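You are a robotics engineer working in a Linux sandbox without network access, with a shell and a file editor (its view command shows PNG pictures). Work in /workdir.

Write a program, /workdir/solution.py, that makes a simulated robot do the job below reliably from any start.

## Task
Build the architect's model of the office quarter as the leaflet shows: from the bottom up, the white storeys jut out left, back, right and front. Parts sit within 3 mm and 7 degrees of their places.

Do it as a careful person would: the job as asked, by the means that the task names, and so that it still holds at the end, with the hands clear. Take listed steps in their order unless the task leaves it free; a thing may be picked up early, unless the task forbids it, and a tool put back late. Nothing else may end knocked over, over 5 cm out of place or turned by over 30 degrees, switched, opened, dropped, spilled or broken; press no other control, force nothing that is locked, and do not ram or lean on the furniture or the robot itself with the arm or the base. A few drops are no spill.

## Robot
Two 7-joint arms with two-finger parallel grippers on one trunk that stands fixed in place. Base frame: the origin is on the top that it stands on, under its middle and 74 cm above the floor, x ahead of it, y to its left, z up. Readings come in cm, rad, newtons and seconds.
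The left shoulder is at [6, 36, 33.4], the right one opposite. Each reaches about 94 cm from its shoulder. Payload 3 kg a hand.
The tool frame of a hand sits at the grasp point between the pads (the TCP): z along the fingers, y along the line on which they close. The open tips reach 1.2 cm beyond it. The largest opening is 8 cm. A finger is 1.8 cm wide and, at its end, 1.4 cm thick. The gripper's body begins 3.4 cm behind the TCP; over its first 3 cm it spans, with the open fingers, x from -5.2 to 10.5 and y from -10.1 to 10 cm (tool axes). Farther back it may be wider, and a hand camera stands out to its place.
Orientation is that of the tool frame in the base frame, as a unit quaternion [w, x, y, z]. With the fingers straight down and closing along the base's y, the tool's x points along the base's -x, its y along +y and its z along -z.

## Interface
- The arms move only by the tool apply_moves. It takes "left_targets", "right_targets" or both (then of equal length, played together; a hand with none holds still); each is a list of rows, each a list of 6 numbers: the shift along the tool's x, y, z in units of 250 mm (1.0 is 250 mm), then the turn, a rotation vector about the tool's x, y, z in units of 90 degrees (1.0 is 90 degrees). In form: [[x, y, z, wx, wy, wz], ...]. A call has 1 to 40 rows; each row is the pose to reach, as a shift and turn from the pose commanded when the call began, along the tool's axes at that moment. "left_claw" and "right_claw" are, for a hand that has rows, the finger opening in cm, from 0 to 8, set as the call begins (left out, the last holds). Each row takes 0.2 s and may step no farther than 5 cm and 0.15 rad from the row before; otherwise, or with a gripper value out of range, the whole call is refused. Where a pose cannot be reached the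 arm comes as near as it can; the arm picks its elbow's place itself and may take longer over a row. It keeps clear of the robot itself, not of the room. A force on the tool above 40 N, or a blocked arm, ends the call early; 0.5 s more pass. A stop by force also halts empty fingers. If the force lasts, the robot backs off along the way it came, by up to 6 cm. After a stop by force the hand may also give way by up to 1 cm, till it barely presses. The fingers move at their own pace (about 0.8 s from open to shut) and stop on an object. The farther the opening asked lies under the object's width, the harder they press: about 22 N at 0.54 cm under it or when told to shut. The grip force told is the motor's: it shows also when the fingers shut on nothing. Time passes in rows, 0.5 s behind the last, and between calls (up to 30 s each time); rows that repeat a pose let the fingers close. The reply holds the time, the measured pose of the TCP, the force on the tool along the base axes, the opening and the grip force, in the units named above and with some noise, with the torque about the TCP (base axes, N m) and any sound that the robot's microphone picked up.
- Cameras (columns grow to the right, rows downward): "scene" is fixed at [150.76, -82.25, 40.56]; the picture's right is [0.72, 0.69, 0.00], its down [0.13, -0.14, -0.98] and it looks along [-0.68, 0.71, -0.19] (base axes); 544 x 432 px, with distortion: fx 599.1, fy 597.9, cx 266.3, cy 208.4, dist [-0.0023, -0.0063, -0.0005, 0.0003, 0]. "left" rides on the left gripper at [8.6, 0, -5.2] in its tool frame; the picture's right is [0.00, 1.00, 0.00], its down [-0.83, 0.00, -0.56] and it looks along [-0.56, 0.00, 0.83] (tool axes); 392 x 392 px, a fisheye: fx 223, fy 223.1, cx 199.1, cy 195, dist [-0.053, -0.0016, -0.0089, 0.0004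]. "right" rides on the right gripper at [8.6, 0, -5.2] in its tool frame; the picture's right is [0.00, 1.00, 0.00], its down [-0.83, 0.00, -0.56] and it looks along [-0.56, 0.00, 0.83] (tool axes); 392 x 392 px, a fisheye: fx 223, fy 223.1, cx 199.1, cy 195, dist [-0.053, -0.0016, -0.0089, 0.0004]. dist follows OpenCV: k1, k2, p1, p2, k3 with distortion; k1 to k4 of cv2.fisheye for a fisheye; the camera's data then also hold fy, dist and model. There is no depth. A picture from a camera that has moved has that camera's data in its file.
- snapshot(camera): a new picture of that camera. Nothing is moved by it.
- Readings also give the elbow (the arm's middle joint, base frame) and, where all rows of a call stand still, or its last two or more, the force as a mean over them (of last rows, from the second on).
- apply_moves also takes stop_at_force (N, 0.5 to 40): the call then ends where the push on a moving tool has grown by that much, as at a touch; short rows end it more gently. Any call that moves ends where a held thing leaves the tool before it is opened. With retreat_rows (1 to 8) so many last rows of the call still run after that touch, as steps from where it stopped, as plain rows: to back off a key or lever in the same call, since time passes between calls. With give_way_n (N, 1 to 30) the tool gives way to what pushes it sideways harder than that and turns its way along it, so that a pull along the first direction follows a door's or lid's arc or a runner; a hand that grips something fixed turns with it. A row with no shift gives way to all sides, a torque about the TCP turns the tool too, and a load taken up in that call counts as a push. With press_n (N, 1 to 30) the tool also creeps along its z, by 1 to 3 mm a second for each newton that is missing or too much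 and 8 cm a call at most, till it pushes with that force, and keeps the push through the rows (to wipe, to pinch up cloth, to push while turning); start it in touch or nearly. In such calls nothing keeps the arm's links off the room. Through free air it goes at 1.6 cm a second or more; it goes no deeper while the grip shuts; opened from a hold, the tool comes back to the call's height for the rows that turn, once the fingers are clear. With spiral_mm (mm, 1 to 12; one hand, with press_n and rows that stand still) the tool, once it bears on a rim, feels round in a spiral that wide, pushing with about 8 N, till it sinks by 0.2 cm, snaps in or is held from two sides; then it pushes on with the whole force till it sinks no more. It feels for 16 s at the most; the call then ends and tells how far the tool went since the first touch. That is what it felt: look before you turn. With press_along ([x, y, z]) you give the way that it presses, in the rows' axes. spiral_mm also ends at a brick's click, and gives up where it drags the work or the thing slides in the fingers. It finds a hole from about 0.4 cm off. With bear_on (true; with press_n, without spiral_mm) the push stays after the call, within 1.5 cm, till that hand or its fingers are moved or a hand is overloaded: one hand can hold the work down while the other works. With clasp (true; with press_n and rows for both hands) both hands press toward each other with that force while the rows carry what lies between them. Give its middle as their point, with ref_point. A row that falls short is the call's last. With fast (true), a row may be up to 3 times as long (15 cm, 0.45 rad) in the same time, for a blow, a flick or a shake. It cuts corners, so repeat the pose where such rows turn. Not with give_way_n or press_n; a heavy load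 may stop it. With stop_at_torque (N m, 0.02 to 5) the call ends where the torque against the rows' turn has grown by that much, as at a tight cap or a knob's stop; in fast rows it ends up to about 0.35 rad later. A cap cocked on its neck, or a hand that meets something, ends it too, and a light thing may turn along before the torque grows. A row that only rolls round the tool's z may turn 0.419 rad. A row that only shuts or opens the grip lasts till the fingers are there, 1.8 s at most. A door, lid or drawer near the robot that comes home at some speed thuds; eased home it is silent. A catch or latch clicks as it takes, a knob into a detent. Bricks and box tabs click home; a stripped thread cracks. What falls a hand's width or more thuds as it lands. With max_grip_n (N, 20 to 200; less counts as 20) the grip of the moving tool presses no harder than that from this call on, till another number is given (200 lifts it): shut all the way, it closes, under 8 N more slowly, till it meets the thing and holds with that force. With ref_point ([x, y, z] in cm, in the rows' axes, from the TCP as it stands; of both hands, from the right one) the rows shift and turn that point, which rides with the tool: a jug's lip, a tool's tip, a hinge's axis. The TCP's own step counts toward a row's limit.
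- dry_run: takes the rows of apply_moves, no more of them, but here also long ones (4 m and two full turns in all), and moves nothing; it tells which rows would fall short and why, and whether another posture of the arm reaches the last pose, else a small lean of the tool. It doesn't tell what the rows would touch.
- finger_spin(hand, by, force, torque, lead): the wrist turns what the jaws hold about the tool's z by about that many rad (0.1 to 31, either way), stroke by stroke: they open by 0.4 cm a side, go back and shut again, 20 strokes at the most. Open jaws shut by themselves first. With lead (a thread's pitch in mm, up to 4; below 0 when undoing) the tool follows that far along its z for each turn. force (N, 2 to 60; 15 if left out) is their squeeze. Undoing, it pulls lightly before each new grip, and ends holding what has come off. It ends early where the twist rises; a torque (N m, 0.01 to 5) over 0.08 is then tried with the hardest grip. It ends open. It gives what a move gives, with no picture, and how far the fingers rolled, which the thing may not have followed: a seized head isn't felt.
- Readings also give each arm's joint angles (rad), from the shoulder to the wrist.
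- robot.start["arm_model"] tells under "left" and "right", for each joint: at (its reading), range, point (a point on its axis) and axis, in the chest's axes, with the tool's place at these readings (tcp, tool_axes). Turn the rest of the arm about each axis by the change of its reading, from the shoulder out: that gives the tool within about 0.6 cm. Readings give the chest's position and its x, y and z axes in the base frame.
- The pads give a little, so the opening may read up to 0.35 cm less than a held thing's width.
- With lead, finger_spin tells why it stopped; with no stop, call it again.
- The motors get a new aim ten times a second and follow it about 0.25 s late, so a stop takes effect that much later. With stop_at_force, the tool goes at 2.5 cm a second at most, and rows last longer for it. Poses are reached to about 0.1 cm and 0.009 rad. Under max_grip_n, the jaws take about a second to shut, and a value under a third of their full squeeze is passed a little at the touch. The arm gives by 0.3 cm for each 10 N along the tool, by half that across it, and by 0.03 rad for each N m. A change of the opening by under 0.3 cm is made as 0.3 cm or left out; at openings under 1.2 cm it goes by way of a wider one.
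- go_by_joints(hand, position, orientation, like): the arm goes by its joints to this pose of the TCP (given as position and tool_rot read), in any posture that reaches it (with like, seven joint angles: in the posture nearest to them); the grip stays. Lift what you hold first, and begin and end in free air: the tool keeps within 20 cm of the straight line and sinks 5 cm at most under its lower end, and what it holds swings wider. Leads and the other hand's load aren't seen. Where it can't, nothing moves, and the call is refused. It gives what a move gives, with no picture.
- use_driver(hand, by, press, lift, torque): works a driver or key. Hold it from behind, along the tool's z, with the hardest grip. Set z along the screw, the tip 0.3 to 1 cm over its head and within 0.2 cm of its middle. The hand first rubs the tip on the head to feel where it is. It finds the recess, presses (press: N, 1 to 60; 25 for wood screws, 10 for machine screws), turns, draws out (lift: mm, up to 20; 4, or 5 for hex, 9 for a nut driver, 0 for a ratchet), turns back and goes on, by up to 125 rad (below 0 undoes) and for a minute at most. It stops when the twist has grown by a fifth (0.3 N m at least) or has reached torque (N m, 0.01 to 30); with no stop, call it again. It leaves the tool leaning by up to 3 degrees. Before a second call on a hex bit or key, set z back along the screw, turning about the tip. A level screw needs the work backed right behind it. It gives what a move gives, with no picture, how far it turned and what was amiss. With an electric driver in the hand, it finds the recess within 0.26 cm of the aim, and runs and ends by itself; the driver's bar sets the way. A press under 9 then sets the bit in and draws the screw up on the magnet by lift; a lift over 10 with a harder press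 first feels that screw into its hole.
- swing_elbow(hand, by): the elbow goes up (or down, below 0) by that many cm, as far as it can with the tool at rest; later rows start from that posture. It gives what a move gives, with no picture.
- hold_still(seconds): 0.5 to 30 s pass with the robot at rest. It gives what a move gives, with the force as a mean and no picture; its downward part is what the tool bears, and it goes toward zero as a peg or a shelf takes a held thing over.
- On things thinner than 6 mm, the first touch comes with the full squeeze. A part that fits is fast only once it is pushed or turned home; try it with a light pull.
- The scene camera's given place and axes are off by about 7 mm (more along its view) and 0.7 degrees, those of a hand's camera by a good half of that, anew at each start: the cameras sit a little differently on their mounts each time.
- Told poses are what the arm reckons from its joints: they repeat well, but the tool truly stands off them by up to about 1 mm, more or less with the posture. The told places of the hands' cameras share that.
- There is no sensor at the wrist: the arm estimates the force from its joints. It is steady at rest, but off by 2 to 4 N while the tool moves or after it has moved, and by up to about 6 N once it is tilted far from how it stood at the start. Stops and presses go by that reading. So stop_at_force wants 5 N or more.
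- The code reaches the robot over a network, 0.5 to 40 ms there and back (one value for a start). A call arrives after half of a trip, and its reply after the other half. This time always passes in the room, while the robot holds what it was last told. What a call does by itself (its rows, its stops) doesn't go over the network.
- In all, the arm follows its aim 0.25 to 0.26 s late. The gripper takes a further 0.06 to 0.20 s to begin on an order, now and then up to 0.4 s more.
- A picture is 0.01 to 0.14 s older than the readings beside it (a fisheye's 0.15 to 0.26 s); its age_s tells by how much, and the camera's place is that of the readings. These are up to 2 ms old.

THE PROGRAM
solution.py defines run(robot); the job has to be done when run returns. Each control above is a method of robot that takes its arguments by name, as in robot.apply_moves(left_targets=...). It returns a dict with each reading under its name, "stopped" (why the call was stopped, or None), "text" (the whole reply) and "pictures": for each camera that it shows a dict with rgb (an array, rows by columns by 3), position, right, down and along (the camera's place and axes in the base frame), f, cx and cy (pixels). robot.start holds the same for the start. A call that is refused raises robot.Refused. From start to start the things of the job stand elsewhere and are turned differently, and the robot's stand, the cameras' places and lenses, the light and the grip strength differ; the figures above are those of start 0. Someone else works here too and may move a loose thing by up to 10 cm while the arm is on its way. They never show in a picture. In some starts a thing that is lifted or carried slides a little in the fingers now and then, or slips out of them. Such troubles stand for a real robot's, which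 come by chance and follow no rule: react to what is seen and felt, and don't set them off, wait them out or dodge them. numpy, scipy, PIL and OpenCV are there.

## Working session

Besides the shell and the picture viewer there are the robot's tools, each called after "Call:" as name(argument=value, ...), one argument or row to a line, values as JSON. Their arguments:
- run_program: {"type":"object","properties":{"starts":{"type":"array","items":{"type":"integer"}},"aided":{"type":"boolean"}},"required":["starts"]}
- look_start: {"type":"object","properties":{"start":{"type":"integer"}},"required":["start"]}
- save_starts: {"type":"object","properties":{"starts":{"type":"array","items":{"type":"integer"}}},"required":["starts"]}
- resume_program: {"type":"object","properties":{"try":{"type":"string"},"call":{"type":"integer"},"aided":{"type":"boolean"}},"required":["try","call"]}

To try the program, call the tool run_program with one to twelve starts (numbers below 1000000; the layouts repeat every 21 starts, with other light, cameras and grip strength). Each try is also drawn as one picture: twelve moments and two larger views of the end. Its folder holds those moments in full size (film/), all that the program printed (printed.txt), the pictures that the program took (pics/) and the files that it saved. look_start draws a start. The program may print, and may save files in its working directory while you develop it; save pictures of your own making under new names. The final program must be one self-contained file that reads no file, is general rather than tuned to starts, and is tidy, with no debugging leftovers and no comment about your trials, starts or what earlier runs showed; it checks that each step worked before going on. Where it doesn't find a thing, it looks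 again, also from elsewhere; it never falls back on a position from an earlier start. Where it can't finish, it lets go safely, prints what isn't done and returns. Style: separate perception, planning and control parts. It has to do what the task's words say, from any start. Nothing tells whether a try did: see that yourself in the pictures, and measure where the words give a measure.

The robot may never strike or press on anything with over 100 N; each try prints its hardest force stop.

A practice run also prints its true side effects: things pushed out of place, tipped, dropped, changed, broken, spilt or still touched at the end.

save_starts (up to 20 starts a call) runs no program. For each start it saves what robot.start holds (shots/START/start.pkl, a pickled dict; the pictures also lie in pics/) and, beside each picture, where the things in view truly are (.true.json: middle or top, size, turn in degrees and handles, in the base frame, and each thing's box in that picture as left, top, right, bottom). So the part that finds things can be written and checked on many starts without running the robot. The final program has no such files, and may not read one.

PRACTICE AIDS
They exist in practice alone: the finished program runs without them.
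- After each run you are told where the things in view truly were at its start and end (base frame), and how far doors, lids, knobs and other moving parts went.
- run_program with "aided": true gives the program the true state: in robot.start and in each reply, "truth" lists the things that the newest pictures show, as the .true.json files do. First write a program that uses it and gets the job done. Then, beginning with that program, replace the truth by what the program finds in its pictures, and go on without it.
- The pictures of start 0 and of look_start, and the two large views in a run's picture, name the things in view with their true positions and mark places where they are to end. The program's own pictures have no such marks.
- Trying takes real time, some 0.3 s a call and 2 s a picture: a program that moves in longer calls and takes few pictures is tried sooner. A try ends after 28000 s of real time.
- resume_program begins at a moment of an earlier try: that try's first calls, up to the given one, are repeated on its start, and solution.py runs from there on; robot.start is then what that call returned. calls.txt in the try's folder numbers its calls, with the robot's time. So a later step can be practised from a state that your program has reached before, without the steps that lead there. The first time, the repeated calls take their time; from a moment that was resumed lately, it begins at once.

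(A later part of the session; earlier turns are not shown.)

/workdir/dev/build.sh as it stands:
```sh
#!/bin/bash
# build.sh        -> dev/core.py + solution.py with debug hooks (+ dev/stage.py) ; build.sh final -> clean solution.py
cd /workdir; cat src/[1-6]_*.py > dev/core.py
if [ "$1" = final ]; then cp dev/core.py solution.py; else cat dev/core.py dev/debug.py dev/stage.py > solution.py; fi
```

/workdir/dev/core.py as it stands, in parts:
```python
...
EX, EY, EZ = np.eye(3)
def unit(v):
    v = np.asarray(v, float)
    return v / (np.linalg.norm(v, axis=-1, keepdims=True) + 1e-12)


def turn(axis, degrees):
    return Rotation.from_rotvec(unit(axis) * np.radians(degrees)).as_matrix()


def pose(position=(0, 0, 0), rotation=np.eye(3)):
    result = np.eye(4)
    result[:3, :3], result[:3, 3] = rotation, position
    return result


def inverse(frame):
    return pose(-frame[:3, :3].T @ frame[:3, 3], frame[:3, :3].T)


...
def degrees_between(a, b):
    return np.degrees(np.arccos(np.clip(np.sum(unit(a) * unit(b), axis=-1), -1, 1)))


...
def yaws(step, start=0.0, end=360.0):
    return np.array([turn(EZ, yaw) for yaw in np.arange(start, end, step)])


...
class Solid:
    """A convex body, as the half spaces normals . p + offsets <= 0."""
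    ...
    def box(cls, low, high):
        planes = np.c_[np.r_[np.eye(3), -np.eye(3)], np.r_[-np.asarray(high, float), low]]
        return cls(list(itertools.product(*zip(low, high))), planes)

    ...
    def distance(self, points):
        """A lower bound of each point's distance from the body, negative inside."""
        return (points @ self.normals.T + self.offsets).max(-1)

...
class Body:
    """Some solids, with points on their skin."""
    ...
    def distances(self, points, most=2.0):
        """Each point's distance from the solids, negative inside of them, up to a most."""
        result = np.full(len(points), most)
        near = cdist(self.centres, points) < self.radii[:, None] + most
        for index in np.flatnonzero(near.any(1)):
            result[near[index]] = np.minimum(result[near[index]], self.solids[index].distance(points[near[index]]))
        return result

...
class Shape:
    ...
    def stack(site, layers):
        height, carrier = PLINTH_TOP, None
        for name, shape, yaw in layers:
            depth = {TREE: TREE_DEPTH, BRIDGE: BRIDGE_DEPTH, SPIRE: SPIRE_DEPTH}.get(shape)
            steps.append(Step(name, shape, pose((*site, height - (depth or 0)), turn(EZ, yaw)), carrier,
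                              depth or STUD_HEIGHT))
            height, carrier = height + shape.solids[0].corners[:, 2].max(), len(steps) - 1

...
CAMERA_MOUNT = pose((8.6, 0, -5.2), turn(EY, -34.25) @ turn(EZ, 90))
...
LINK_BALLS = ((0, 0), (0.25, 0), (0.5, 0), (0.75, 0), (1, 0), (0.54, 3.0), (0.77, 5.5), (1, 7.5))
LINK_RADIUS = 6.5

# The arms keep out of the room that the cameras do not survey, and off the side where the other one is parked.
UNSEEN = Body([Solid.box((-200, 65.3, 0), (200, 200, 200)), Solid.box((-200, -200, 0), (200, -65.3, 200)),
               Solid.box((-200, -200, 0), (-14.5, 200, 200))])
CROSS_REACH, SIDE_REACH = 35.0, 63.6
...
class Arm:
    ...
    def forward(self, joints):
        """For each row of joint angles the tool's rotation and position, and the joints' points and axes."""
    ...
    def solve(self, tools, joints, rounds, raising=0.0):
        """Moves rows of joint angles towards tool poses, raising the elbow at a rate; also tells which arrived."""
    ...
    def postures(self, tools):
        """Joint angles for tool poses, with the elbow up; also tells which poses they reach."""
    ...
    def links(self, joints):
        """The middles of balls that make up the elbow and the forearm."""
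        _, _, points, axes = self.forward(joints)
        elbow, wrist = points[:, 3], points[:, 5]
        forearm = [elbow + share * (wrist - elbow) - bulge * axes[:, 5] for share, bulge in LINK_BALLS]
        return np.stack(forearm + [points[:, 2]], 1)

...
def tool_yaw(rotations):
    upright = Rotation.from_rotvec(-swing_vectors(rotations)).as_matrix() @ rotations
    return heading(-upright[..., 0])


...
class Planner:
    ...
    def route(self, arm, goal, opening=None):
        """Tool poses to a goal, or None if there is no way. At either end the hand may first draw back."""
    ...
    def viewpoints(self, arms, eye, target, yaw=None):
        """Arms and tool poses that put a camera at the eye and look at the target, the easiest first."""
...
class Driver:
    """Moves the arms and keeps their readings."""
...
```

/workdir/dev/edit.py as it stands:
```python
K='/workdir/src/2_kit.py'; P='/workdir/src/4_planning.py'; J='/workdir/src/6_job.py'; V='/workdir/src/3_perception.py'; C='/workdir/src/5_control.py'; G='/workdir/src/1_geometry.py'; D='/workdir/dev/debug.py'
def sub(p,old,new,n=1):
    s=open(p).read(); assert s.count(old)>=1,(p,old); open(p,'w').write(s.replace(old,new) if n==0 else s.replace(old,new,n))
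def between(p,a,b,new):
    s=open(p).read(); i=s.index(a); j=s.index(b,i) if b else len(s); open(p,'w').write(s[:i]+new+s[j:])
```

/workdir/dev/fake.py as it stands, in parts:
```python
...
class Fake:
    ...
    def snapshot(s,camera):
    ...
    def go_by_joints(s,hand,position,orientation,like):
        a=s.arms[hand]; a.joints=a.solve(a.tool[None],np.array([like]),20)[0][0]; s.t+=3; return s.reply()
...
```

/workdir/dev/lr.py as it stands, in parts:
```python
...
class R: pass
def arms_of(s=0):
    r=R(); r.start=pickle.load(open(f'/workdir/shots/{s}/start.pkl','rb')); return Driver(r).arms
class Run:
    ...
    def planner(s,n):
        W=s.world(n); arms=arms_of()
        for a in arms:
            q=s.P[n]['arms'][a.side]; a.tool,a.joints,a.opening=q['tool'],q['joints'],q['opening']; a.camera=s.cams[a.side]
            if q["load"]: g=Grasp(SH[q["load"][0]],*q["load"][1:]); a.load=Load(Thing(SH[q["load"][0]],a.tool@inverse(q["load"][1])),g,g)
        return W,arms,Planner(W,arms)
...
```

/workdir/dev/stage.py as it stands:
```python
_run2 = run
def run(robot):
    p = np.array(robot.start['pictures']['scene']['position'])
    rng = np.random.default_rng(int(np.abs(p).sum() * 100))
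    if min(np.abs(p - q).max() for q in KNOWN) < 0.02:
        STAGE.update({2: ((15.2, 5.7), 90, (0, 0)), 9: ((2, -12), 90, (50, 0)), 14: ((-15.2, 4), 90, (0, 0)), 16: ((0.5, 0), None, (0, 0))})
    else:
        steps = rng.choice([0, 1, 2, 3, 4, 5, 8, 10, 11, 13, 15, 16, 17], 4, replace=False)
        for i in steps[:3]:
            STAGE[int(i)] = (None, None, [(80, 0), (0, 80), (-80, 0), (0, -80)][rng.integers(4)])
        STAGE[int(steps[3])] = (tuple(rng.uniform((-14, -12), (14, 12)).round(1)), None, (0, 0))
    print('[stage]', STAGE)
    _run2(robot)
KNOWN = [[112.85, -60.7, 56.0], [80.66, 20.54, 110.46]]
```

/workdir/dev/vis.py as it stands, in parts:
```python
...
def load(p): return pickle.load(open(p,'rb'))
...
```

```bash
cd /workdir/dev; cat > t_x.py <<'EOF'
from scene import *
np.set_printoptions(precision=2,suppress=True,linewidth=200)
r=Run('024_start1033'); W,arms,P=r.planner(172)
target=W.plinth.centre+5*EZ
rot=yaws(90,45,404)[2]; eye=target+rot@(19,0,20)
for rise in (0,4):
  vp=P.viewpoints(arms,eye+rise*EZ,target)[:2]
  for arm,tool in vp:
    print(arm.side,tool[:3,3],tool_yaw(tool[:3,:3]),degrees_between(tool[:3,2],-EZ),arm.postures(tool[None])[0])
    if arm.side!='left': continue
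    tools=P.route(arm,tool,8.0)
    if tools is None: print('none'); continue
    j=arm.joints[None]
    for k,t in enumerate(tools):
        j,_=arm.solve(t[None],j,5); print('   ',k+1,t[:3,3],round(float(tool_yaw(t[:3,:3]))),j[0],arm.forward(j)[2][0][2])
    break
  if vp: break
EOF
python3 t_x.py
```

```text
left [41.18  8.62 23.33] 35.81986815042253 11.81880386852912 [[ 0.77 -0.11 -0.05  2.45 -0.23  0.91  1.5 ]]
    1 [41.91 24.67 22.83] -16 [-0.31 -0.38  0.48  2.72  0.76  0.92 -0.65] [-5.2  32.49 62.75]
    2 [41.87 23.82 22.86] -13 [-0.3  -0.39  0.52  2.72  0.75  0.9  -0.56] [-5.48 32.44 62.64]
    3 [41.81 22.54 22.9 ] -9 [-0.3  -0.4   0.57  2.72  0.73  0.88 -0.42] [-5.75 32.36 62.52]
    4 [41.75 21.12 22.94] -4 [-0.31 -0.41  0.64  2.71  0.7   0.86 -0.27] [-5.99 32.22 62.4 ]
    5 [41.68 19.7  22.99] 0 [-0.32 -0.42  0.71  2.7   0.67  0.84 -0.11] [-6.14 32.03 62.31]
    6 [41.62 18.28 23.03] 5 [-0.34 -0.42  0.78  2.68  0.63  0.83  0.04] [-6.2  31.76 62.25]
    7 [41.55 16.86 23.08] 9 [-0.36 -0.42  0.85  2.66  0.59  0.83  0.2 ] [-6.2  31.42 62.2 ]
    8 [41.49 15.44 23.12] 14 [-0.39 -0.43  0.93  2.63  0.54  0.83  0.36] [-6.15 30.99 62.15]
    9 [41.42 14.02 23.16] 19 [-0.43 -0.43  1.01  2.6   0.49  0.84  0.51] [-6.05 30.46 62.09]
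    10 [41.36 12.6  23.21] 23 [-0.48 -0.44  1.09  2.57  0.45  0.85  0.66] [-6.01 29.84 61.98]
    11 [41.29 11.17 23.25] 28 [-0.53 -0.45  1.18  2.53  0.41  0.88  0.81] [-5.9  29.07 61.85]
    12 [41.24  9.9  23.29] 32 [-0.58 -0.46  1.26  2.49  0.38  0.9   0.93] [-5.81 28.23 61.67]
    13 [41.2   9.04 23.32] 34 [-0.62 -0.48  1.32  2.46  0.36  0.93  1.01] [-5.78 27.56 61.49]
    14 [41.18  8.62 23.33] 36 [-0.64 -0.48  1.35  2.45  0.36  0.94  1.05] [-5.79 27.19 61.37]
```

```bash
cd /workdir; cat > /tmp/probe.py <<'EOF'
def run(robot):
    np.set_printoptions(precision=2, suppress=True, linewidth=200)
    s = robot.start
    print({k: s[k] for k in ('left_position', 'left_joint angles', 'left_elbow', 'left_ft_force')})
    print(s['text'][:600])
    print('arm_model' in s)
    robot.snapshot(camera='scene')
EOF
(echo "import numpy as np"; cat /tmp/probe.py) > solution.py
```

```text
(no output)
```

Call:
resume_program(
  try="024_start1033",
  call=616,
)

```text
start 1033: the program ran to its end; ended at 1375 s after 1 calls; force stops 0; side effects: none; picture: runs/025_start1033/film.png
truly, at the start (base frame, cm): site plinth middle [47.5, 16.1, 2.2], turned 89.0 degrees; lobby block middle [66.4, -3.1, 2.4], turned 174.0 degrees; jutting storey middle [63.4, -15.4, 2.5], turned 89.0 degrees; jutting storey middle [55.4, -15.4, 2.5], turned -91.0 degrees; jutting storey middle [55.1, -4.0, 2.5], turned 89.0 degrees; jutting storey middle [47.1, -15.1, 2.5], turned 92.0 degrees; roof garden middle [47.3, -6.6, 2.1], turned 0.0 degrees; tower top middle [40.1, -12.1, 2.1], turned 60.0 degrees; spire middle [67.1, 13.3, 3.7], turned -156.0 degrees; wing floor middle [65.1, 44.0, 2.3], turned 177.0 degrees; wing floor middle [56.3, 46.4, 2.3], turned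 85.0 degrees; solar roof middle [47.4, 45.1, 1.7], turned 45.0 degrees; round hall middle [63.8, 35.3, 2.4], turned 89.0 degrees; dome middle [55.3, 35.4, 2.4], turned 89.0 degrees; footbridge middle [38.0, 36.7, 2.2], turned -6.0 degrees; model tree middle [67.1, 8.2, 2.0], turned 169.0 degrees
truly, at the end (base frame, cm): site plinth middle [47.5, 16.1, 2.2], turned 89.0 degrees; lobby block middle [43.9, 10.2, 4.2], turned 89.0 degrees; jutting storey middle [42.6, 10.2, 8.9], turned 178.0 degrees; jutting storey middle [43.9, 8.9, 6.5], turned -91.0 degrees; jutting storey middle [45.2, 10.1, 13.7], turned -1.0 degrees; jutting storey middle [43.9, 11.4, 11.3], turned 89.0 degrees; roof garden middle [43.8, 10.2, 15.7], turned -1.0 degrees; tower top middle [38.1, -2.9, 2.6], turned -69.0 degrees; spire middle [67.1, 13.3, 3.7], turned -156.0 degrees; wing floor middle [41.6, 22.9, 4.1], turned 89.0 degrees; wing floor middle [41.7, 23.0, 6.1], turned -91.0 degrees; solar roof middle [41.7, 23.0, 7.5], turned -91.0 degrees; round hall middle [53.1, 23.7, 4.2], turned 91.0 degrees; dome middle [53.1, 23.7, 6.4], turned 86.0 degrees; footbridge middle [52.5, 16.0, 3.3], turned -91.0 degrees; model tree middle [54.7, 10.1, 4.1], turned -31.0 degrees
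{'left_position': [41.24, 9.9, 23.17], 'left_joint angles': [-0.586, -0.447, 1.26, 2.487, 0.374, 0.911, 0.925], 'left_elbow': [0.91, 23.18, 63.01], 'left_ft_force': [-1.8, 1.1, 3.1]}
time_s: 1374.6
left_position: [41.24, 9.9, 23.17]
left_tool_rot: [0.029, -0.268, 0.96, 0.069]
left_ft_force: [-1.8, 1.1, 3.1]
left_moment: [-0.27, -0.2, 0.1]
left_opening: 8.0
left_grasp_force: 0.0
left_joint angles: [-0.586, -0.447, 1.26, 2.487, 0.374, 0.911, 0.925]
left_elbow: [0.91, 23.18, 63.01]
right_position: [49.97, -44.05, 30.38]
right_tool_rot: [0.001, 0.707, -0.707, 0.001]
right_ft_force: [-0.9, -0.7, 0.1]
right_moment: [0.04, -0.42, 0.04]
right_opening: 7.97
right_grasp_force: 0.0
right_joint angles: [-0.127, -0.269, -0.051, 2.442, -0.019, 0.969, -1.737]
right_elbow: [5.5, -36.39, 6
True
```

```bash
cd /workdir; bash dev/build.sh final; wc -l solution.py; ls runs/025_start1033 runs/025_start1033/pics runs/025_start1033/film; cat runs/025_start1033/pics/*scene.json | head -c 700; echo
```

```text
3179 solution.py
runs/025_start1033:
calls.txt
film
film.png
pics
printed.txt
solution.py

runs/025_start1033/film:
00_0s.png
01_52s.png
02_99s.png
03_149s.png
04_221s.png
05_348s.png
06_485s.png
07_675s.png
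08_941s.png
09_1105s.png
10_1296s.png
11_1375s.png

runs/025_start1033/pics:
671_scene.json
671_scene.png
{"position": [128.67, -82.24, 46.97], "right": [0.8078, 0.5895, 0.0], "down": [0.1689, -0.2314, -0.9581], "along": [-0.5648, 0.7739, -0.2865], "f": 599.1, "cx": 266.3, "cy": 208.4, "fy": 597.9, "dist": [-0.0023, -0.0063, -0.0005, 0.0003, 0], "model": "radial", "age_s": 0.118}
```

View /workdir/runs/025_start1033/film.png

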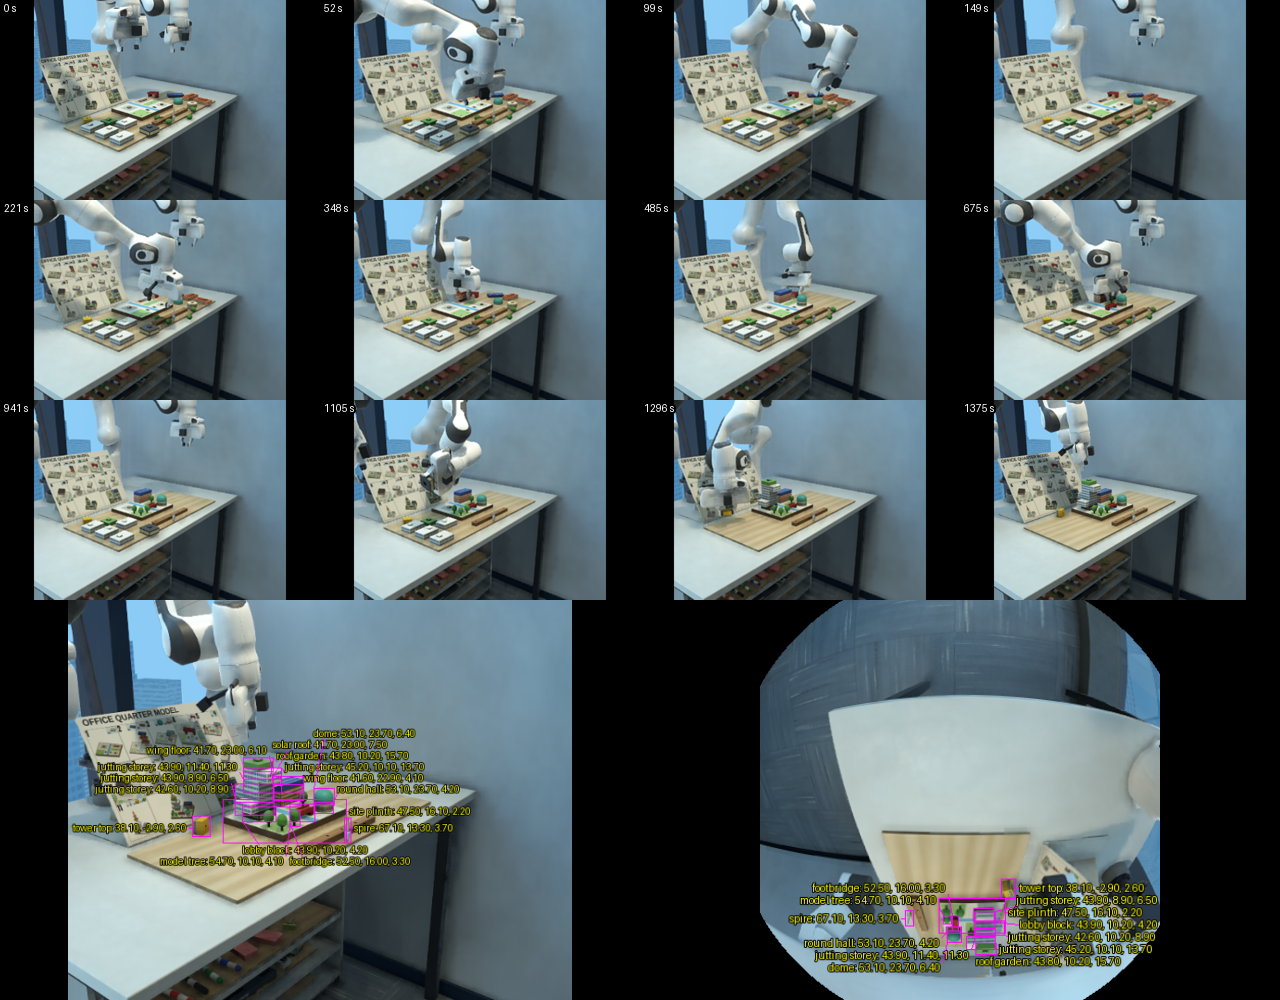

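```bash
cd /workdir; cat > dev/probe.py <<'EOF'

def run(robot):
    import pickle
    d = Driver(robot); arm = d.arms[1]; target = np.array([-5., 20, 55]); out = []
    for eye in ((38, -30, 55), (20, -22, 68), (36, -12, 78), (12, -12, 80)):
        eye = np.array(eye, float); done = False
        for roll in (0, 45, -45, 90, -90, 180):
            along = unit(target - eye); right = unit(np.cross(along, EZ)); R = turn(along, roll) @ np.c_[right, np.cross(along, right), along]
            tool = pose(eye, R) @ inverse(CAMERA_MOUNT)
            try:
                robot.go_by_joints(hand='right', position=tool[:3, 3].tolist(), orientation=np.roll(Rotation.from_matrix(tool[:3, :3]).as_quat(), 1).tolist(), like=[0.3, 0, 0, 1.9, 0, 1.5, 0])
            except robot.Refused as e:
                continue
            out.append(robot.snapshot(camera='right')['pictures']['right']); print(eye, roll); break
        if len(out) >= 2 and eye[0] < 30: break
    pickle.dump(out, open('pics.pkl', 'wb'))
EOF
cat dev/core.py dev/probe.py > solution.py
```

```text
(no output)
```

Call:
resume_program(
  try="024_start1033",
  call=616,
)

```text
start 1033: the program ran to its end; ended at 1383 s after 7 calls; force stops 0; side effects: none; picture: runs/026_start1033/film.png
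truly, at the start (base frame, cm): site plinth middle [47.5, 16.1, 2.2], turned 89.0 degrees; lobby block middle [66.4, -3.1, 2.4], turned 174.0 degrees; jutting storey middle [63.4, -15.4, 2.5], turned 89.0 degrees; jutting storey middle [55.4, -15.4, 2.5], turned -91.0 degrees; jutting storey middle [55.1, -4.0, 2.5], turned 89.0 degrees; jutting storey middle [47.1, -15.1, 2.5], turned 92.0 degrees; roof garden middle [47.3, -6.6, 2.1], turned 0.0 degrees; tower top middle [40.1, -12.1, 2.1], turned 60.0 degrees; spire middle [67.1, 13.3, 3.7], turned -156.0 degrees; wing floor middle [65.1, 44.0, 2.3], turned 177.0 degrees; wing floor middle [56.3, 46.4, 2.3], turned 85.0 degrees; solar roof middle [47.4, 45.1, 1.7], turned 45.0 degrees; round hall middle [63.8, 35.3, 2.4], turned 89.0 degrees; dome middle [55.3, 35.4, 2.4], turned 89.0 degrees; footbridge middle [38.0, 36.7, 2.2], turned -6.0 degrees; model tree middle [67.1, 8.2, 2.0], turned 169.0 degrees
truly, at the end (base frame, cm): site plinth middle [47.5, 16.1, 2.2], turned 89.0 degrees; lobby block middle [43.9, 10.2, 4.2], turned 89.0 degrees; jutting storey middle [42.6, 10.2, 8.9], turned 178.0 degrees; jutting storey middle [43.9, 8.9, 6.5], turned -91.0 degrees; jutting storey middle [45.2, 10.1, 13.7], turned -1.0 degrees; jutting storey middle [43.9, 11.4, 11.3], turned 89.0 degrees; roof garden middle [43.8, 10.2, 15.7], turned -1.0 degrees; tower top middle [38.1, -2.9, 2.6], turned -69.0 degrees; spire middle [67.1, 13.3, 3.7], turned -156.0 degrees; wing floor middle [41.6, 22.9, 4.1], turned 89.0 degrees; wing floor middle [41.7, 23.0, 6.1], turned -91.0 degrees; solar roof middle [41.7, 23.0, 7.5], turned -91.0 degrees; round hall middle [53.1, 23.7, 4.2], turned 91.0 degrees; dome middle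 [53.1, 23.7, 6.4], turned 86.0 degrees; footbridge middle [52.5, 16.0, 3.3], turned -91.0 degrees; model tree middle [54.7, 10.1, 4.1], turned -31.0 degrees
[ 38. -30.  55.] 45
[ 20. -22.  68.] -45
```

```bash
cd /workdir; bash dev/build.sh final; cd dev; cat > t_x.py <<'EOF'
from scene import *
np.set_printoptions(precision=2,suppress=True,linewidth=200)
pics=pickle.load(open('/workdir/runs/026_start1033/pics.pkl','rb')); arm=arms_of()[0]
j=np.array([[-0.586, -0.447, 1.26, 2.487, 0.374, 0.911, 0.925]]); _,_,pts,ax=arm.forward(j); print(pts[0],ax[0])
def rect(p,target,f=600,n=640):
    e=np.array(p['position']); al=unit(target-e); r=unit(np.cross(al,EZ)); R=np.c_[r,np.cross(al,r),al]
    u,v=np.meshgrid(np.arange(n),np.arange(n)); d=np.stack([(u-n/2)/f,(v-n/2)/f,np.ones(u.shape)],-1).reshape(-1,3)@R.T
    c=d@np.c_[p['right'],p['down'],p['along']]
    K=np.array([[p['f'],0,p['cx']],[0,p['fy'],p['cy']],[0,0,1.]])
    px=cv2.fisheye.projectPoints(c[None].astype(float),np.zeros(3),np.zeros(3),K,np.array(p['dist'],float))[0].reshape(n,n,2).astype('f4')
    im=cv2.remap(p['rgb'],px[...,0],px[...,1],cv2.INTER_CUBIC); im=(255*(im/255.)**.6).astype('u1').copy()
    pr=lambda q:(lambda c:(int(n/2+f*c[0]/c[2]),int(n/2+f*c[1]/c[2])))((np.array(q)-e)@R)
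    for k in (0,2,3): cv2.circle(im,pr(pts[0,k]),3,(255,0,0),-1)
    for s in (-10,10): cv2.circle(im,pr(pts[0,3]+s*ax[0,3]),3,(0,255,0) if s>0 else (255,255,0),-1)
    print(e,R.T); return im
ims=[rect(p,np.array([-5.,20,55])) for p in pics]
cv2.imwrite('/tmp/a.png',np.hstack(ims)[...,::-1])
EOF
python3 t_x.py
```

```text
[[ 5.98 36.01 33.4 ]
 [ 5.98 36.01 33.4 ]
 [-5.4  28.46 61.9 ]
 [ 0.83 23.17 62.98]
 [32.62 10.08 44.01]
 [32.62 10.08 44.01]
 [41.02  8.41 33.1 ]] [[ 0.    0.   -1.  ]
 [-0.55  0.83  0.  ]
 [ 0.36  0.24 -0.9 ]
 [ 0.55  0.73  0.41]
 [-0.75  0.2   0.63]
 [ 0.37  0.92  0.14]
 [-0.02 -0.15  0.99]]
[ 38.08 -29.99  55.14] [[ 0.76  0.65 -0.  ]
 [ 0.   -0.   -1.  ]
 [-0.65  0.76 -0.  ]]
[ 20.03 -21.95  68.11] [[ 0.86  0.51 -0.  ]
 [ 0.13 -0.22 -0.97]
 [-0.49  0.83 -0.26]]
```

View /tmp/a.png

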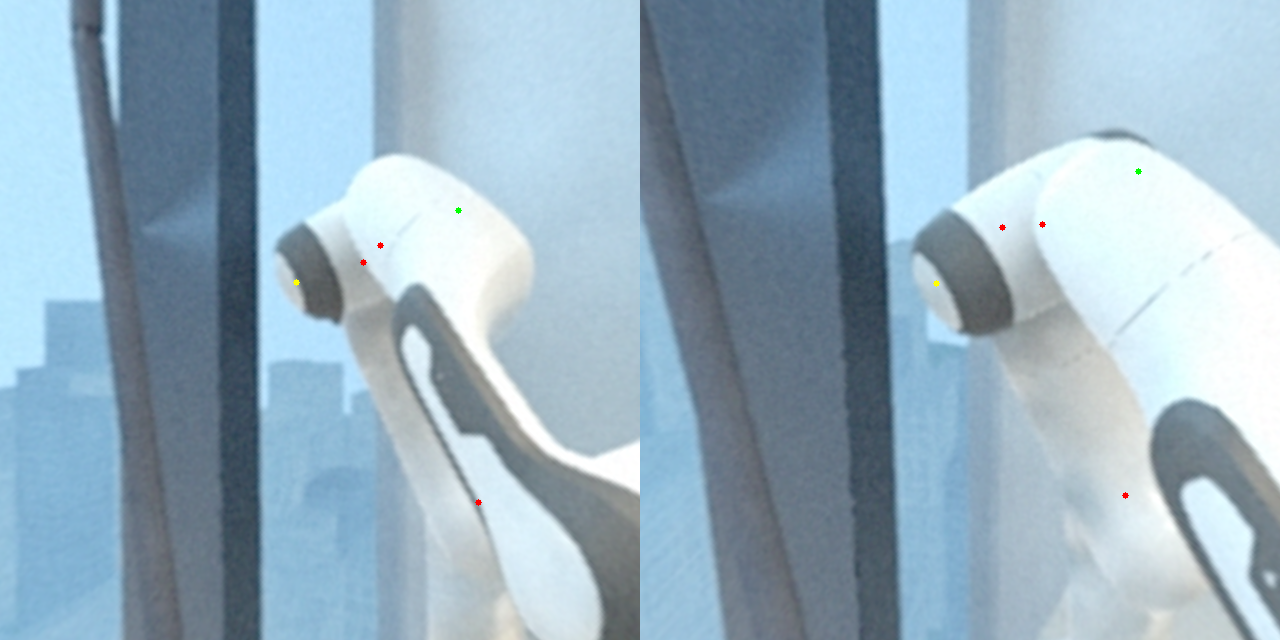

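```bash
cd /workdir/dev; cat >> t_x.py <<'EOF'
ims=[rect(p,np.array([0.,-5,55]),f=260) for p in pics]
cv2.imwrite('/tmp/a.png',np.hstack(ims)[...,::-1])
EOF
python3 t_x.py >/dev/null; cat ../layouts.txt | head -30 | cut -c1-200
```

```text
=== start 0 [50.94, 41.8, 28.14] [69.44, -36.03, 28.09] [150.76 -82.25  40.56] 599.1
   site plinth [49.0, 12.8, 2.2] [24.0, 19.0, 2.5] 90.0 0 [0.9, 3.4] 
   lobby block [65.9, -5.8, 2.4] [5.6, 5.6, 2.9] 25.0 0 [0.9, 3.8] 
   jutting storey [65.5, -18.4, 2.5] [7.6, 5.0, 3.1] 90.0 0 [0.9, 4.0] 
   jutting storey [57.3, -16.1, 2.5] [7.6, 5.0, 3.1] -7.0 0 [0.9, 4.0] 
   jutting storey [57.0, -7.1, 2.5] [7.6, 5.0, 3.1] 90.0 0 [0.9, 4.0] 
   jutting storey [49.2, -18.4, 2.5] [7.6, 5.0, 3.1] 93.0 0 [0.9, 4.0] 
   roof garden [48.7, -7.2, 2.1] [5.0, 5.0, 2.3] 82.0 0 [0.9, 3.2] 
   tower top [36.8, -15.0, 1.9] [3.4, 3.4, 2.4] -68.0 21 [0.0, 3.8] 
   spire [69.9, 3.8, 2.8] [1.4, 1.4, 5.6] -36.0 0 [0.0, 5.6] 
   wing floor [67.2, 45.2, 2.3] [9.0, 4.4, 2.7] -16.0 0 [0.9, 3.6] 
   wing floor [57.0, 47.2, 2.3] [9.0, 4.4, 2.7] 115.0 0 [0.9, 3.6] 
   solar roof [49.0, 43.3, 1.7] [9.0, 4.4, 1.5] 95.0 0 [0.9, 2.4] 
   round hall [65.8, 33.5, 2.4] [5.0, 5.0, 2.9] 160.0 0 [0.9, 3.8] 
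   dome [57.1, 30.5, 2.4] [5.0, 5.0, 3.0] 161.0 0 [0.9, 3.9] 
   footbridge [42.2, 39.7, 2.6] [7.2, 2.0, 3.3] 76.0 0 [0.9, 4.2] 
   model tree [55.5, -24.6, 2.5] [2.3, 2.3, 5.0] -163.0 0 [0.0, 5.0] 
=== start 1 [48.95, 32.87, 25.85] [69.41, -35.98, 25.81] [ 178.45 -239.     73.91] 599.1
   site plinth [49.0, 12.8, 2.2] [24.0, 19.0, 2.5] 90.0 0 [0.9, 3.4] 
   lobby block [64.4, -4.2, 2.4] [5.6, 5.6, 2.9] 91.0 0 [0.9, 3.8] 
   jutting storey [67.1, -18.4, 2.5] [7.6, 5.0, 3.1] -136.0 0 [0.9, 4.0] 
   jutting storey [57.5, -18.5, 2.5] [7.6, 5.0, 3.1] -90.0 0 [0.9, 4.0] 
   jutting storey [57.0, -7.1, 2.5] [7.6, 5.0, 3.1] 90.0 0 [0.9, 4.0] 
   jutting storey [48.7, -16.5, 2.5] [7.6, 5.0, 3.1] -158.0 0 [0.9, 4.0] 
   roof garden [47.0, -8.3, 2.1] [5.0, 5.0, 2.3] -107.0 0 [0.9, 3.2] 
   tower top [33.6, -15.7, 1.2] [3.4, 3.4, 2.4] 158.0 0 [0.0, 2.4] 
   spire [60.9, 4.8, 3.7] [1.4, 1.4, 5.6] 81.0 0 [0.9, 6.5] 
   wing floor [65.7, 45.8, 2.3] [9.0, 4.4, 2.7] -99.0 0 [0.9, 3.6] 
   wing floor [57.3, 43.3, 2.3] [9.0, 4.4, 2.7] 86.0 0 [0.9, 3.6] 
   solar roof [48.1, 47.5, 1.7] [9.0, 4.4, 1.5] 63.0 0 [0.9, 2.4] 
```

View /tmp/a.png

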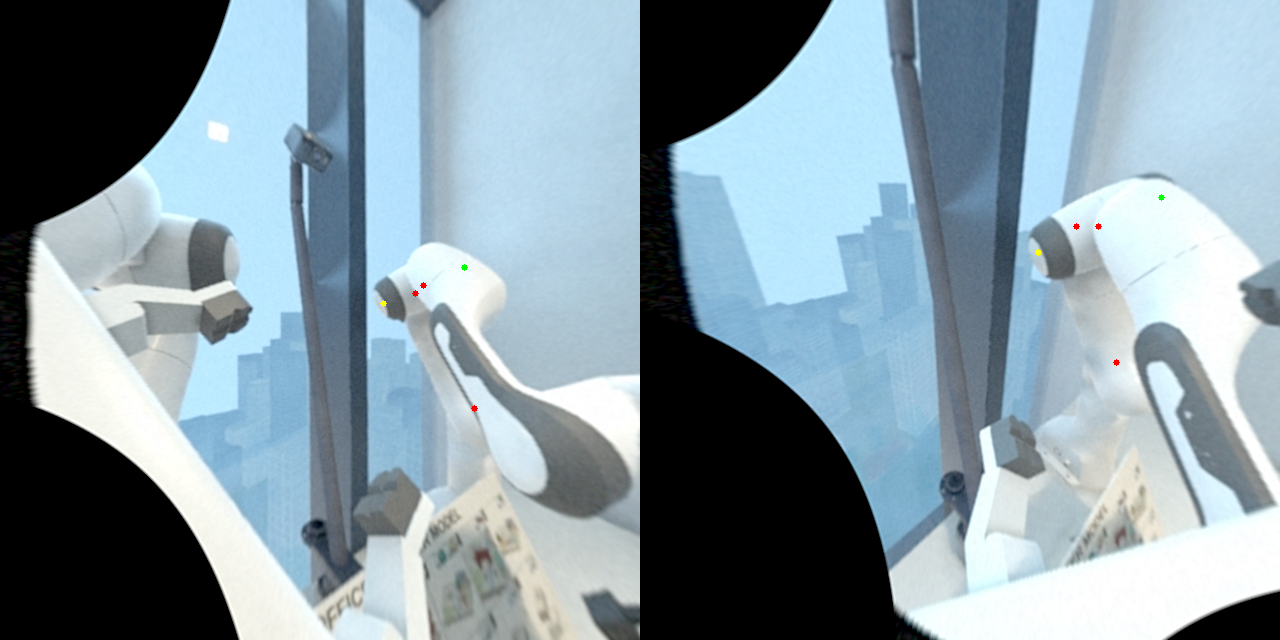

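```bash
cd /workdir/dev; grep "site plinth" ../layouts.txt | cut -c14-60 | sort | uniq -c; cat > e2.py <<'EOF'
from edit import *
sub(P,'''LINK_RADIUS = 6.5
''','''LINK_RADIUS, ELBOW_BULGE = 6.5, 6.5
''')
sub(P,'''        return np.stack(forearm + [points[:, 2]], 1)''','''        caps = [elbow + side * ELBOW_BULGE * axes[:, 3] for side in (-1, 1)]
        return np.stack(forearm + caps + [points[:, 2]], 1)''')
sub(P,'''# The arms keep out of the room that the cameras do not survey, and off the side where the other one is parked.
UNSEEN = Body([Solid.box((-200, 65.3, 0), (200, 200, 200)), Solid.box((-200, -200, 0), (200, -65.3, 200)),
               Solid.box((-200, -200, 0), (-14.5, 200, 200))])''','''# The arms keep out of the room that the cameras do not survey, at both sides, at the back and behind the trunk,
# and off the side where the other one is parked.
UNSEEN = Body([Solid.box((-200, 65.3, 0), (200, 200, 200)), Solid.box((-200, -200, 0), (200, -65.3, 200)),
               Solid.box((-200, -200, 0), (-14.5, 200, 200)), Solid.box((-200, -17, 0), (-1, 17, 200))])''')
EOF
python3 e2.py; rm e2.py; bash build.sh final; cat > t_x.py <<'EOF'
from scene import *
np.set_printoptions(precision=2,suppress=True,linewidth=200)
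arms={a.side:a for a in arms_of()}; rows={'left':[],'right':[]}; src={'left':[],'right':[]}
for d in sorted(glob.glob('/workdir/runs/01[7-9]_*')+glob.glob('/workdir/runs/02[34]_*')):
    for f in sorted(glob.glob(d+'/v*.pkl')):
        p=pickle.load(open(f,'rb'))
        for s in arms: rows[s].append(p['arms'][s]['joints']); src[s].append((f[14:],p['caller'][-3:],p['arms'][s]['tool'][:3,3].round(0)))
for s,a in arms.items():
    J=np.array(rows[s]); L=a.links(J); print(s,len(J))
    for k,sol in enumerate(UNSEEN.solids):
        g=sol.distance(L.reshape(-1,3)).reshape(len(J),-1).min(1)-LINK_RADIUS
        print('  solid',k,np.sort(g)[:8],(g<0).sum(),(g<2).sum(), src[s][g.argmin()])
j=np.array([[-0.586, -0.447, 1.26, 2.487, 0.374, 0.911, 0.925]]); print(UNSEEN.distances(arms['left'].links(j)[0],9)-6.5)
EOF
python3 t_x.py
```

```text
      1 h [44.1, 18.5, 2.2] [24.0, 19.0, 2.5] 91.0 0 [0
      1 h [47.4, 16.1, 2.2] [24.0, 19.0, 2.5] 89.0 0 [0
      1 h [47.6, 9.3, 2.2] [24.0, 19.0, 2.5] -3.0 0 [0.
      1 h [48.3, 15.4, 2.2] [24.0, 19.0, 2.5] 90.0 0 [0
      1 h [48.4, 12.1, 2.2] [24.0, 19.0, 2.5] 89.0 0 [0
      1 h [48.5, 10.9, 2.2] [24.0, 19.0, 2.5] 90.0 0 [0
      1 h [48.7, 13.2, 2.2] [24.0, 19.0, 2.5] 91.0 0 [0
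      1 h [48.9, 12.0, 2.2] [24.0, 19.0, 2.5] 90.0 0 [0
      9 h [49.0, 12.8, 2.2] [24.0, 19.0, 2.5] 90.0 0 [0
      1 h [49.2, 8.1, 2.2] [24.0, 19.0, 2.5] 88.0 0 [0.
      1 h [49.4, 12.7, 2.2] [24.0, 19.0, 2.5] 90.0 0 [0
      1 h [51.4, 9.2, 2.2] [24.0, 19.0, 2.5] -91.0 0 [0
left 2770
  solid 0 [1.49 3.14 3.15 4.5  5.22 5.38 5.82 5.85] 0 1 ('024_start1031/v038.pkl', ['look_again', 'look_around', 'look'], array([69., 53., 15.]))
  solid 1 [43.38 43.61 43.61 44.   44.27 44.43 44.65 45.16] 0 0 ('024_start1030/v214.pkl', ['look_again', 'look_around', 'look'], array([ 48., -15.,  15.]))
  solid 2 [0.69 0.76 0.81 0.95 1.01 1.17 1.53 1.6 ] 0 19 ('024_start1031/v364.pkl', ['check_model', 'look_around', 'look'], array([42., 20., 23.]))
  solid 3 [-7.33 -5.41 -4.7  -4.66 -4.39 -4.21 -4.17 -3.86] 23 41 ('024_start1033/v169.pkl', ['look_closer', 'look_around', 'look'], array([37., -4., 11.]))
right 2770
  solid 0 [38.27 38.34 39.4  40.34 40.53 40.66 41.23 41.61] 0 0 ('024_start1030/v546.pkl', ['_staged', 'seat', 'leave_seated'], array([43., 23., 15.]))
  solid 1 [5.17 5.17 5.17 8.16 8.23 8.24 8.24 8.24] 0 0 ('024_start1034/v124.pkl', ['try_step', 'carry_out', 'hand_over'], array([ 53., -12.,  15.]))
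  solid 2 [5.2  5.2  5.2  5.2  5.2  5.2  5.26 5.26] 0 0 ('024_start1029/v139.pkl', ['look_again', 'look_around', 'look'], array([ 50., -44.,  30.]))
  solid 3 [3.46 3.46 3.46 3.56 3.62 3.73 3.73 3.73] 0 0 ('024_start1034/v190.pkl', ['carry_out', '_staged', 'seat'], array([ 50., -44.,  30.]))
[-0.5  2.5  2.5  2.5  2.5  2.5  2.5  2.5 -5.5  2.5  2.5]
```

```bash
cd /workdir/dev; cat t_ho.py | head -30; grep -n "==== \|PLAN\|TROUBLE\|HINDR\|DRAG\|STAGED\|LOOKED\|RESCUE" ../runs/024_start1030/log.txt | sed -n '/STAGED tower/,$p' | cut -c1-170 | head -120
```

```text
from scene import *
for name in sorted(glob.glob('found_*.pkl'))[int(sys.argv[1])::2]:
    W,_=base_world(0,name[:-4]); P=Planner(W,parked_arms()); out=[]; t0=time.time()
    for i in range(len(STEPS)):
        for _ in range(4):
            p=P.plan_step(i)
            if p is None or p.seats: break
            out.append('m'); p.thing.move_to(p.drop.frame); p.thing.moves+=1
        if p is None or not p.seats: out.append('%d:NONE'%i); W.seated[i]=Thing(STEPS[i].shape,W.place(i)); continue
        if p.meeting: out.append('%d:%.1f(%.1f)'%(i,p.cost,p.cost-p.pick.cost-p.drop.cost-6))
        W.loose.remove(p.thing); W.seated[i]=Thing(STEPS[i].shape,W.place(i))
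    print(name,*out,'%.0fs'%(time.time()-t0),flush=True)
879:[1578 c835 p253] STAGED tower top [49.08 13.36 14.25]
880:[1584 c838 p253] TROUBLE staged drop [49.08 13.36 14.25]
888:[1610 c855 p260] LOOKED [49.08 13.36 14.25] 2s missing [] 
890:[1610 c855 p260] ==== check_model
921:[1658 c885 p270] PLAN none 0.4s
924:[1660 c885 p270] HINDRANCES [] 2s
925:[1660 c885 p270] ==== straighten tree 1
927:[1661 c885 p270] TROUBLE the leaning tree cannot be set upright, so it has to be planted anew None
928:[1662 c885 p270] HINDRANCES [] 1s
929:[1662 c885 p270] ==== step 6 tree 1
930:[1663 c885 p270] PLAN none 0.4s
931:[1663 c885 p270] PLAN none 0.4s
932:[1664 c885 p270] PLAN none 0.5s
933:[1664 c885 p270] PLAN none 1.3s
942:[1711 c909 p280] LOOKED [48.31 20.2   4.1 ] 9s missing [] 
944:[1717 c909 p280] PLAN none 3.9s
945:[1717 c909 p280] RESCUE tree False 4.0s
946:[1719 c909 p280] HINDRANCES [] 1s
947:[1719 c909 p280] ==== step 6 tree 1
948:[1720 c909 p280] PLAN none 0.4s
949:[1720 c909 p280] PLAN none 0.4s
950:[1721 c909 p280] PLAN none 0.7s
951:[1721 c909 p280] PLAN none 1.4s
952:[1721 c909 p280] DRAG tree [47.49 21.05  8.34] lean 158.7 yaw 53.8 0s None
953:[1721 c909 p280] DRAG tower top [50.65 18.03  5.14] lean 179.5 yaw 41.7 0s None
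954:[1722 c909 p280] PLAN none 0.5s
955:[1734 c909 p280] HINDRANCES [] 7s
956:[1770 c909 p280] HINDRANCES [15, 14, 13, 4, 3] 23s
957:[1791 c909 p280] HINDRANCES [] 13s
958:[1796 c909 p280] PLAN roof garden cost 2.2 seats False 3.5s
969:[1845 c923 p283] HINDRANCES [] 4s
970:[1847 c923 p283] PLAN storey cost 2.7 seats False 2.3s
985:[1892 c938 p286] HINDRANCES [] 5s
986:[1895 c938 p286] PLAN storey cost 2.2 seats False 2.3s
1001:[1930 c953 p289] HINDRANCES [] 2s
1002:[1932 c953 p289] PLAN dome cost 2.0 seats False 1.4s
1018:[1964 c966 p292] HINDRANCES [] 3s
1019:[1966 c966 p292] PLAN round hall cost 2.3 seats False 1.7s
1034:[2000 c979 p295] HINDRANCES [] 6s
1035:[2001 c979 p295] PLAN tower top cost 13.2 seats False 1.7s
1050:[2037 c993 p298] ==== check_model
1068:[2065 c1010 p305] HINDRANCES [] 1s
1069:[2065 c1010 p305] ==== step 3 round hall
1070:[2066 c1010 p305] PLAN round hall cost 1.0 seats True 0.5s
1090:[2097 c1026 p309] HINDRANCES [] 1s
1091:[2097 c1026 p309] ==== step 4 dome
1092:[2097 c1026 p309] PLAN dome cost 1.3 seats True 0.2s
1112:[2128 c1041 p313] HINDRANCES [] 1s
1113:[2128 c1041 p313] ==== step 6 tree 1
1114:[2133 c1041 p313] PLAN tree cost 12.0 seats True 4.2s
1127:[2147 c1053 p315] TROUBLE the fingers did not close on the tree [48.06 20.32  6.04]
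1134:[2182 c1069 p322] LOOKED [48.06 20.32  6.04] 11s missing ['tree']
1135:[2182 c1069 p322] ==== check_model
1160:[2220 c1095 p332] HINDRANCES [] 2s
1161:[2220 c1095 p332] ==== step 6 tree 1
1162:[2220 c1095 p332] PLAN none 0.0s
1178:[2338 c1151 p356] HINDRANCES [] 1s
1179:[2338 c1151 p356] ==== step 6 tree 1
1180:[2338 c1151 p356] PLAN none 0.0s
1196:[2454 c1205 p380] HINDRANCES [] 2s
1197:[2454 c1205 p380] ==== step 6 tree 1
1198:[2454 c1205 p380] PLAN none 0.0s
1199:[2454 c1205 p380] ==== check_model
1216:[2471 c1217 p384] ==== step 13 storey jutting right
1217:[2472 c1217 p384] PLAN storey cost 1.1 seats True 0.9s
1238:[2503 c1232 p388] ==== step 14 storey jutting front
1239:[2504 c1232 p388] PLAN storey cost 2.0 seats True 0.5s
1246:[2516 c1239 p389] TROUBLE the storey slipped out of the fingers [54.84 36.84  4.4 ]
1260:[2569 c1272 p402] LOOKED [54.84 36.84  4.4 ] 8s missing ['tree'] 
1262:[2569 c1272 p402] ==== step 14 storey jutting front
1263:[2570 c1272 p402] PLAN storey cost 2.1 seats True 1.5s
1266:[2572 c1272 p402] DRAG storey [54.75 36.83  0.92] lean 0.0 yaw 179.7 1s None
1267:[2575 c1272 p402] HINDRANCES [] 3s
1284:[2611 c1288 p406] ==== step 15 roof garden
1285:[2611 c1288 p406] PLAN roof garden cost 1.4 seats True 0.6s
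1305:[2649 c1306 p410] ==== step 16 tower top
1306:[2674 c1306 p410] PLAN tower top cost 13.8 seats True 24.5s
1332:[2759 c1335 p416] ==== step 17 spire
1333:[2759 c1335 p416] PLAN spire cost 1.8 seats True 0.2s
1354:[2797 c1356 p421] ==== check_model
1376:[2829 c1376 p428] HINDRANCES [] 2s
1377:[2829 c1376 p428] ==== step 2 solar roof
1378:[2834 c1376 p428] PLAN none 0.5s
1379:[2838 c1376 p428] PLAN none 0.5s
1380:[2839 c1376 p428] PLAN none 0.5s
1381:[2839 c1376 p428] PLAN none 9.6s
1390:[2886 c1400 p438] LOOKED [44.35 26.13  3.11] 10s missing ['tree'] 
1392:[2887 c1400 p438] PLAN none 0.5s
1393:[2889 c1400 p438] HINDRANCES [] 2s
1394:[2889 c1400 p438] ==== step 2 solar roof
1395:[2893 c1400 p438] PLAN none 0.5s
1396:[2897 c1400 p438] PLAN none 0.5s
1397:[2898 c1400 p438] PLAN none 0.5s
1398:[2898 c1400 p438] PLAN none 8.7s
1399:[2906 c1400 p438] DRAG solar roof [44.44 26.72  3.57] lean 129.5 yaw -4.4 9s None
1400:[2907 c1400 p438] HINDRANCES [] 1s
1410:[2961 c1426 p448] LOOKED [44.39 26.15  3.09] 10s missing ['tree'] 
1429:[3101 c1484 p472] PLAN none 0.5s
1430:[3104 c1484 p472] HINDRANCES [] 2s
1431:[3104 c1484 p472] ==== step 2 solar roof
1432:[3108 c1484 p472] PLAN none 0.5s
1433:[3113 c1484 p472] PLAN none 0.5s
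1434:[3113 c1484 p472] PLAN none 0.5s
1435:[3113 c1484 p472] PLAN none 9.5s
1436:[3123 c1484 p472] DRAG solar roof [44.4  26.73  3.6 ] lean 129.7 yaw 175.8 9s None
1437:[3124 c1484 p472] HINDRANCES [] 1s
1446:[3181 c1508 p482] LOOKED [44.36 26.15  3.12] 15s missing ['tree'] 
1458:[3302 c1564 p506] PLAN solar roof cost 11.9 seats False 0.5s
1461:[3302 c1564 p506] RESCUE solar roof True 1.3s
1466:[3329 c1574 p507] TROUBLE the fingers did not close on the solar roof [44.4  26.64  3.58]
1476:[3396 c1599 p517] LOOKED [44.4  26.64  3.58] 26s missing ['tree'] 
1478:[3398 c1599 p517] HINDRANCES [] 2s
1479:[3398 c1599 p517] ==== step 2 solar roof
1480:[3403 c1599 p517] PLAN none 0.3s
1481:[3407 c1599 p517] PLAN none 0.3s
1482:[3407 c1599 p517] PLAN none 0.4s
1483:[3407 c1599 p517] PLAN none 9.2s
1484:[3422 c1599 p517] DRAG solar roof [44.29 27.58  0.91] lean 0.0 yaw 4.7 15s 5.3 left shift [1.5 2.6 0. ] tool [44.18 27.17  3.86] lean 20 yaw 75
1498:[3505 c1634 p528] LOOKED [45.01 28.89  1.67] 8s missing ['tree'] 
1500:[3505 c1634 p528] ==== check_model
```

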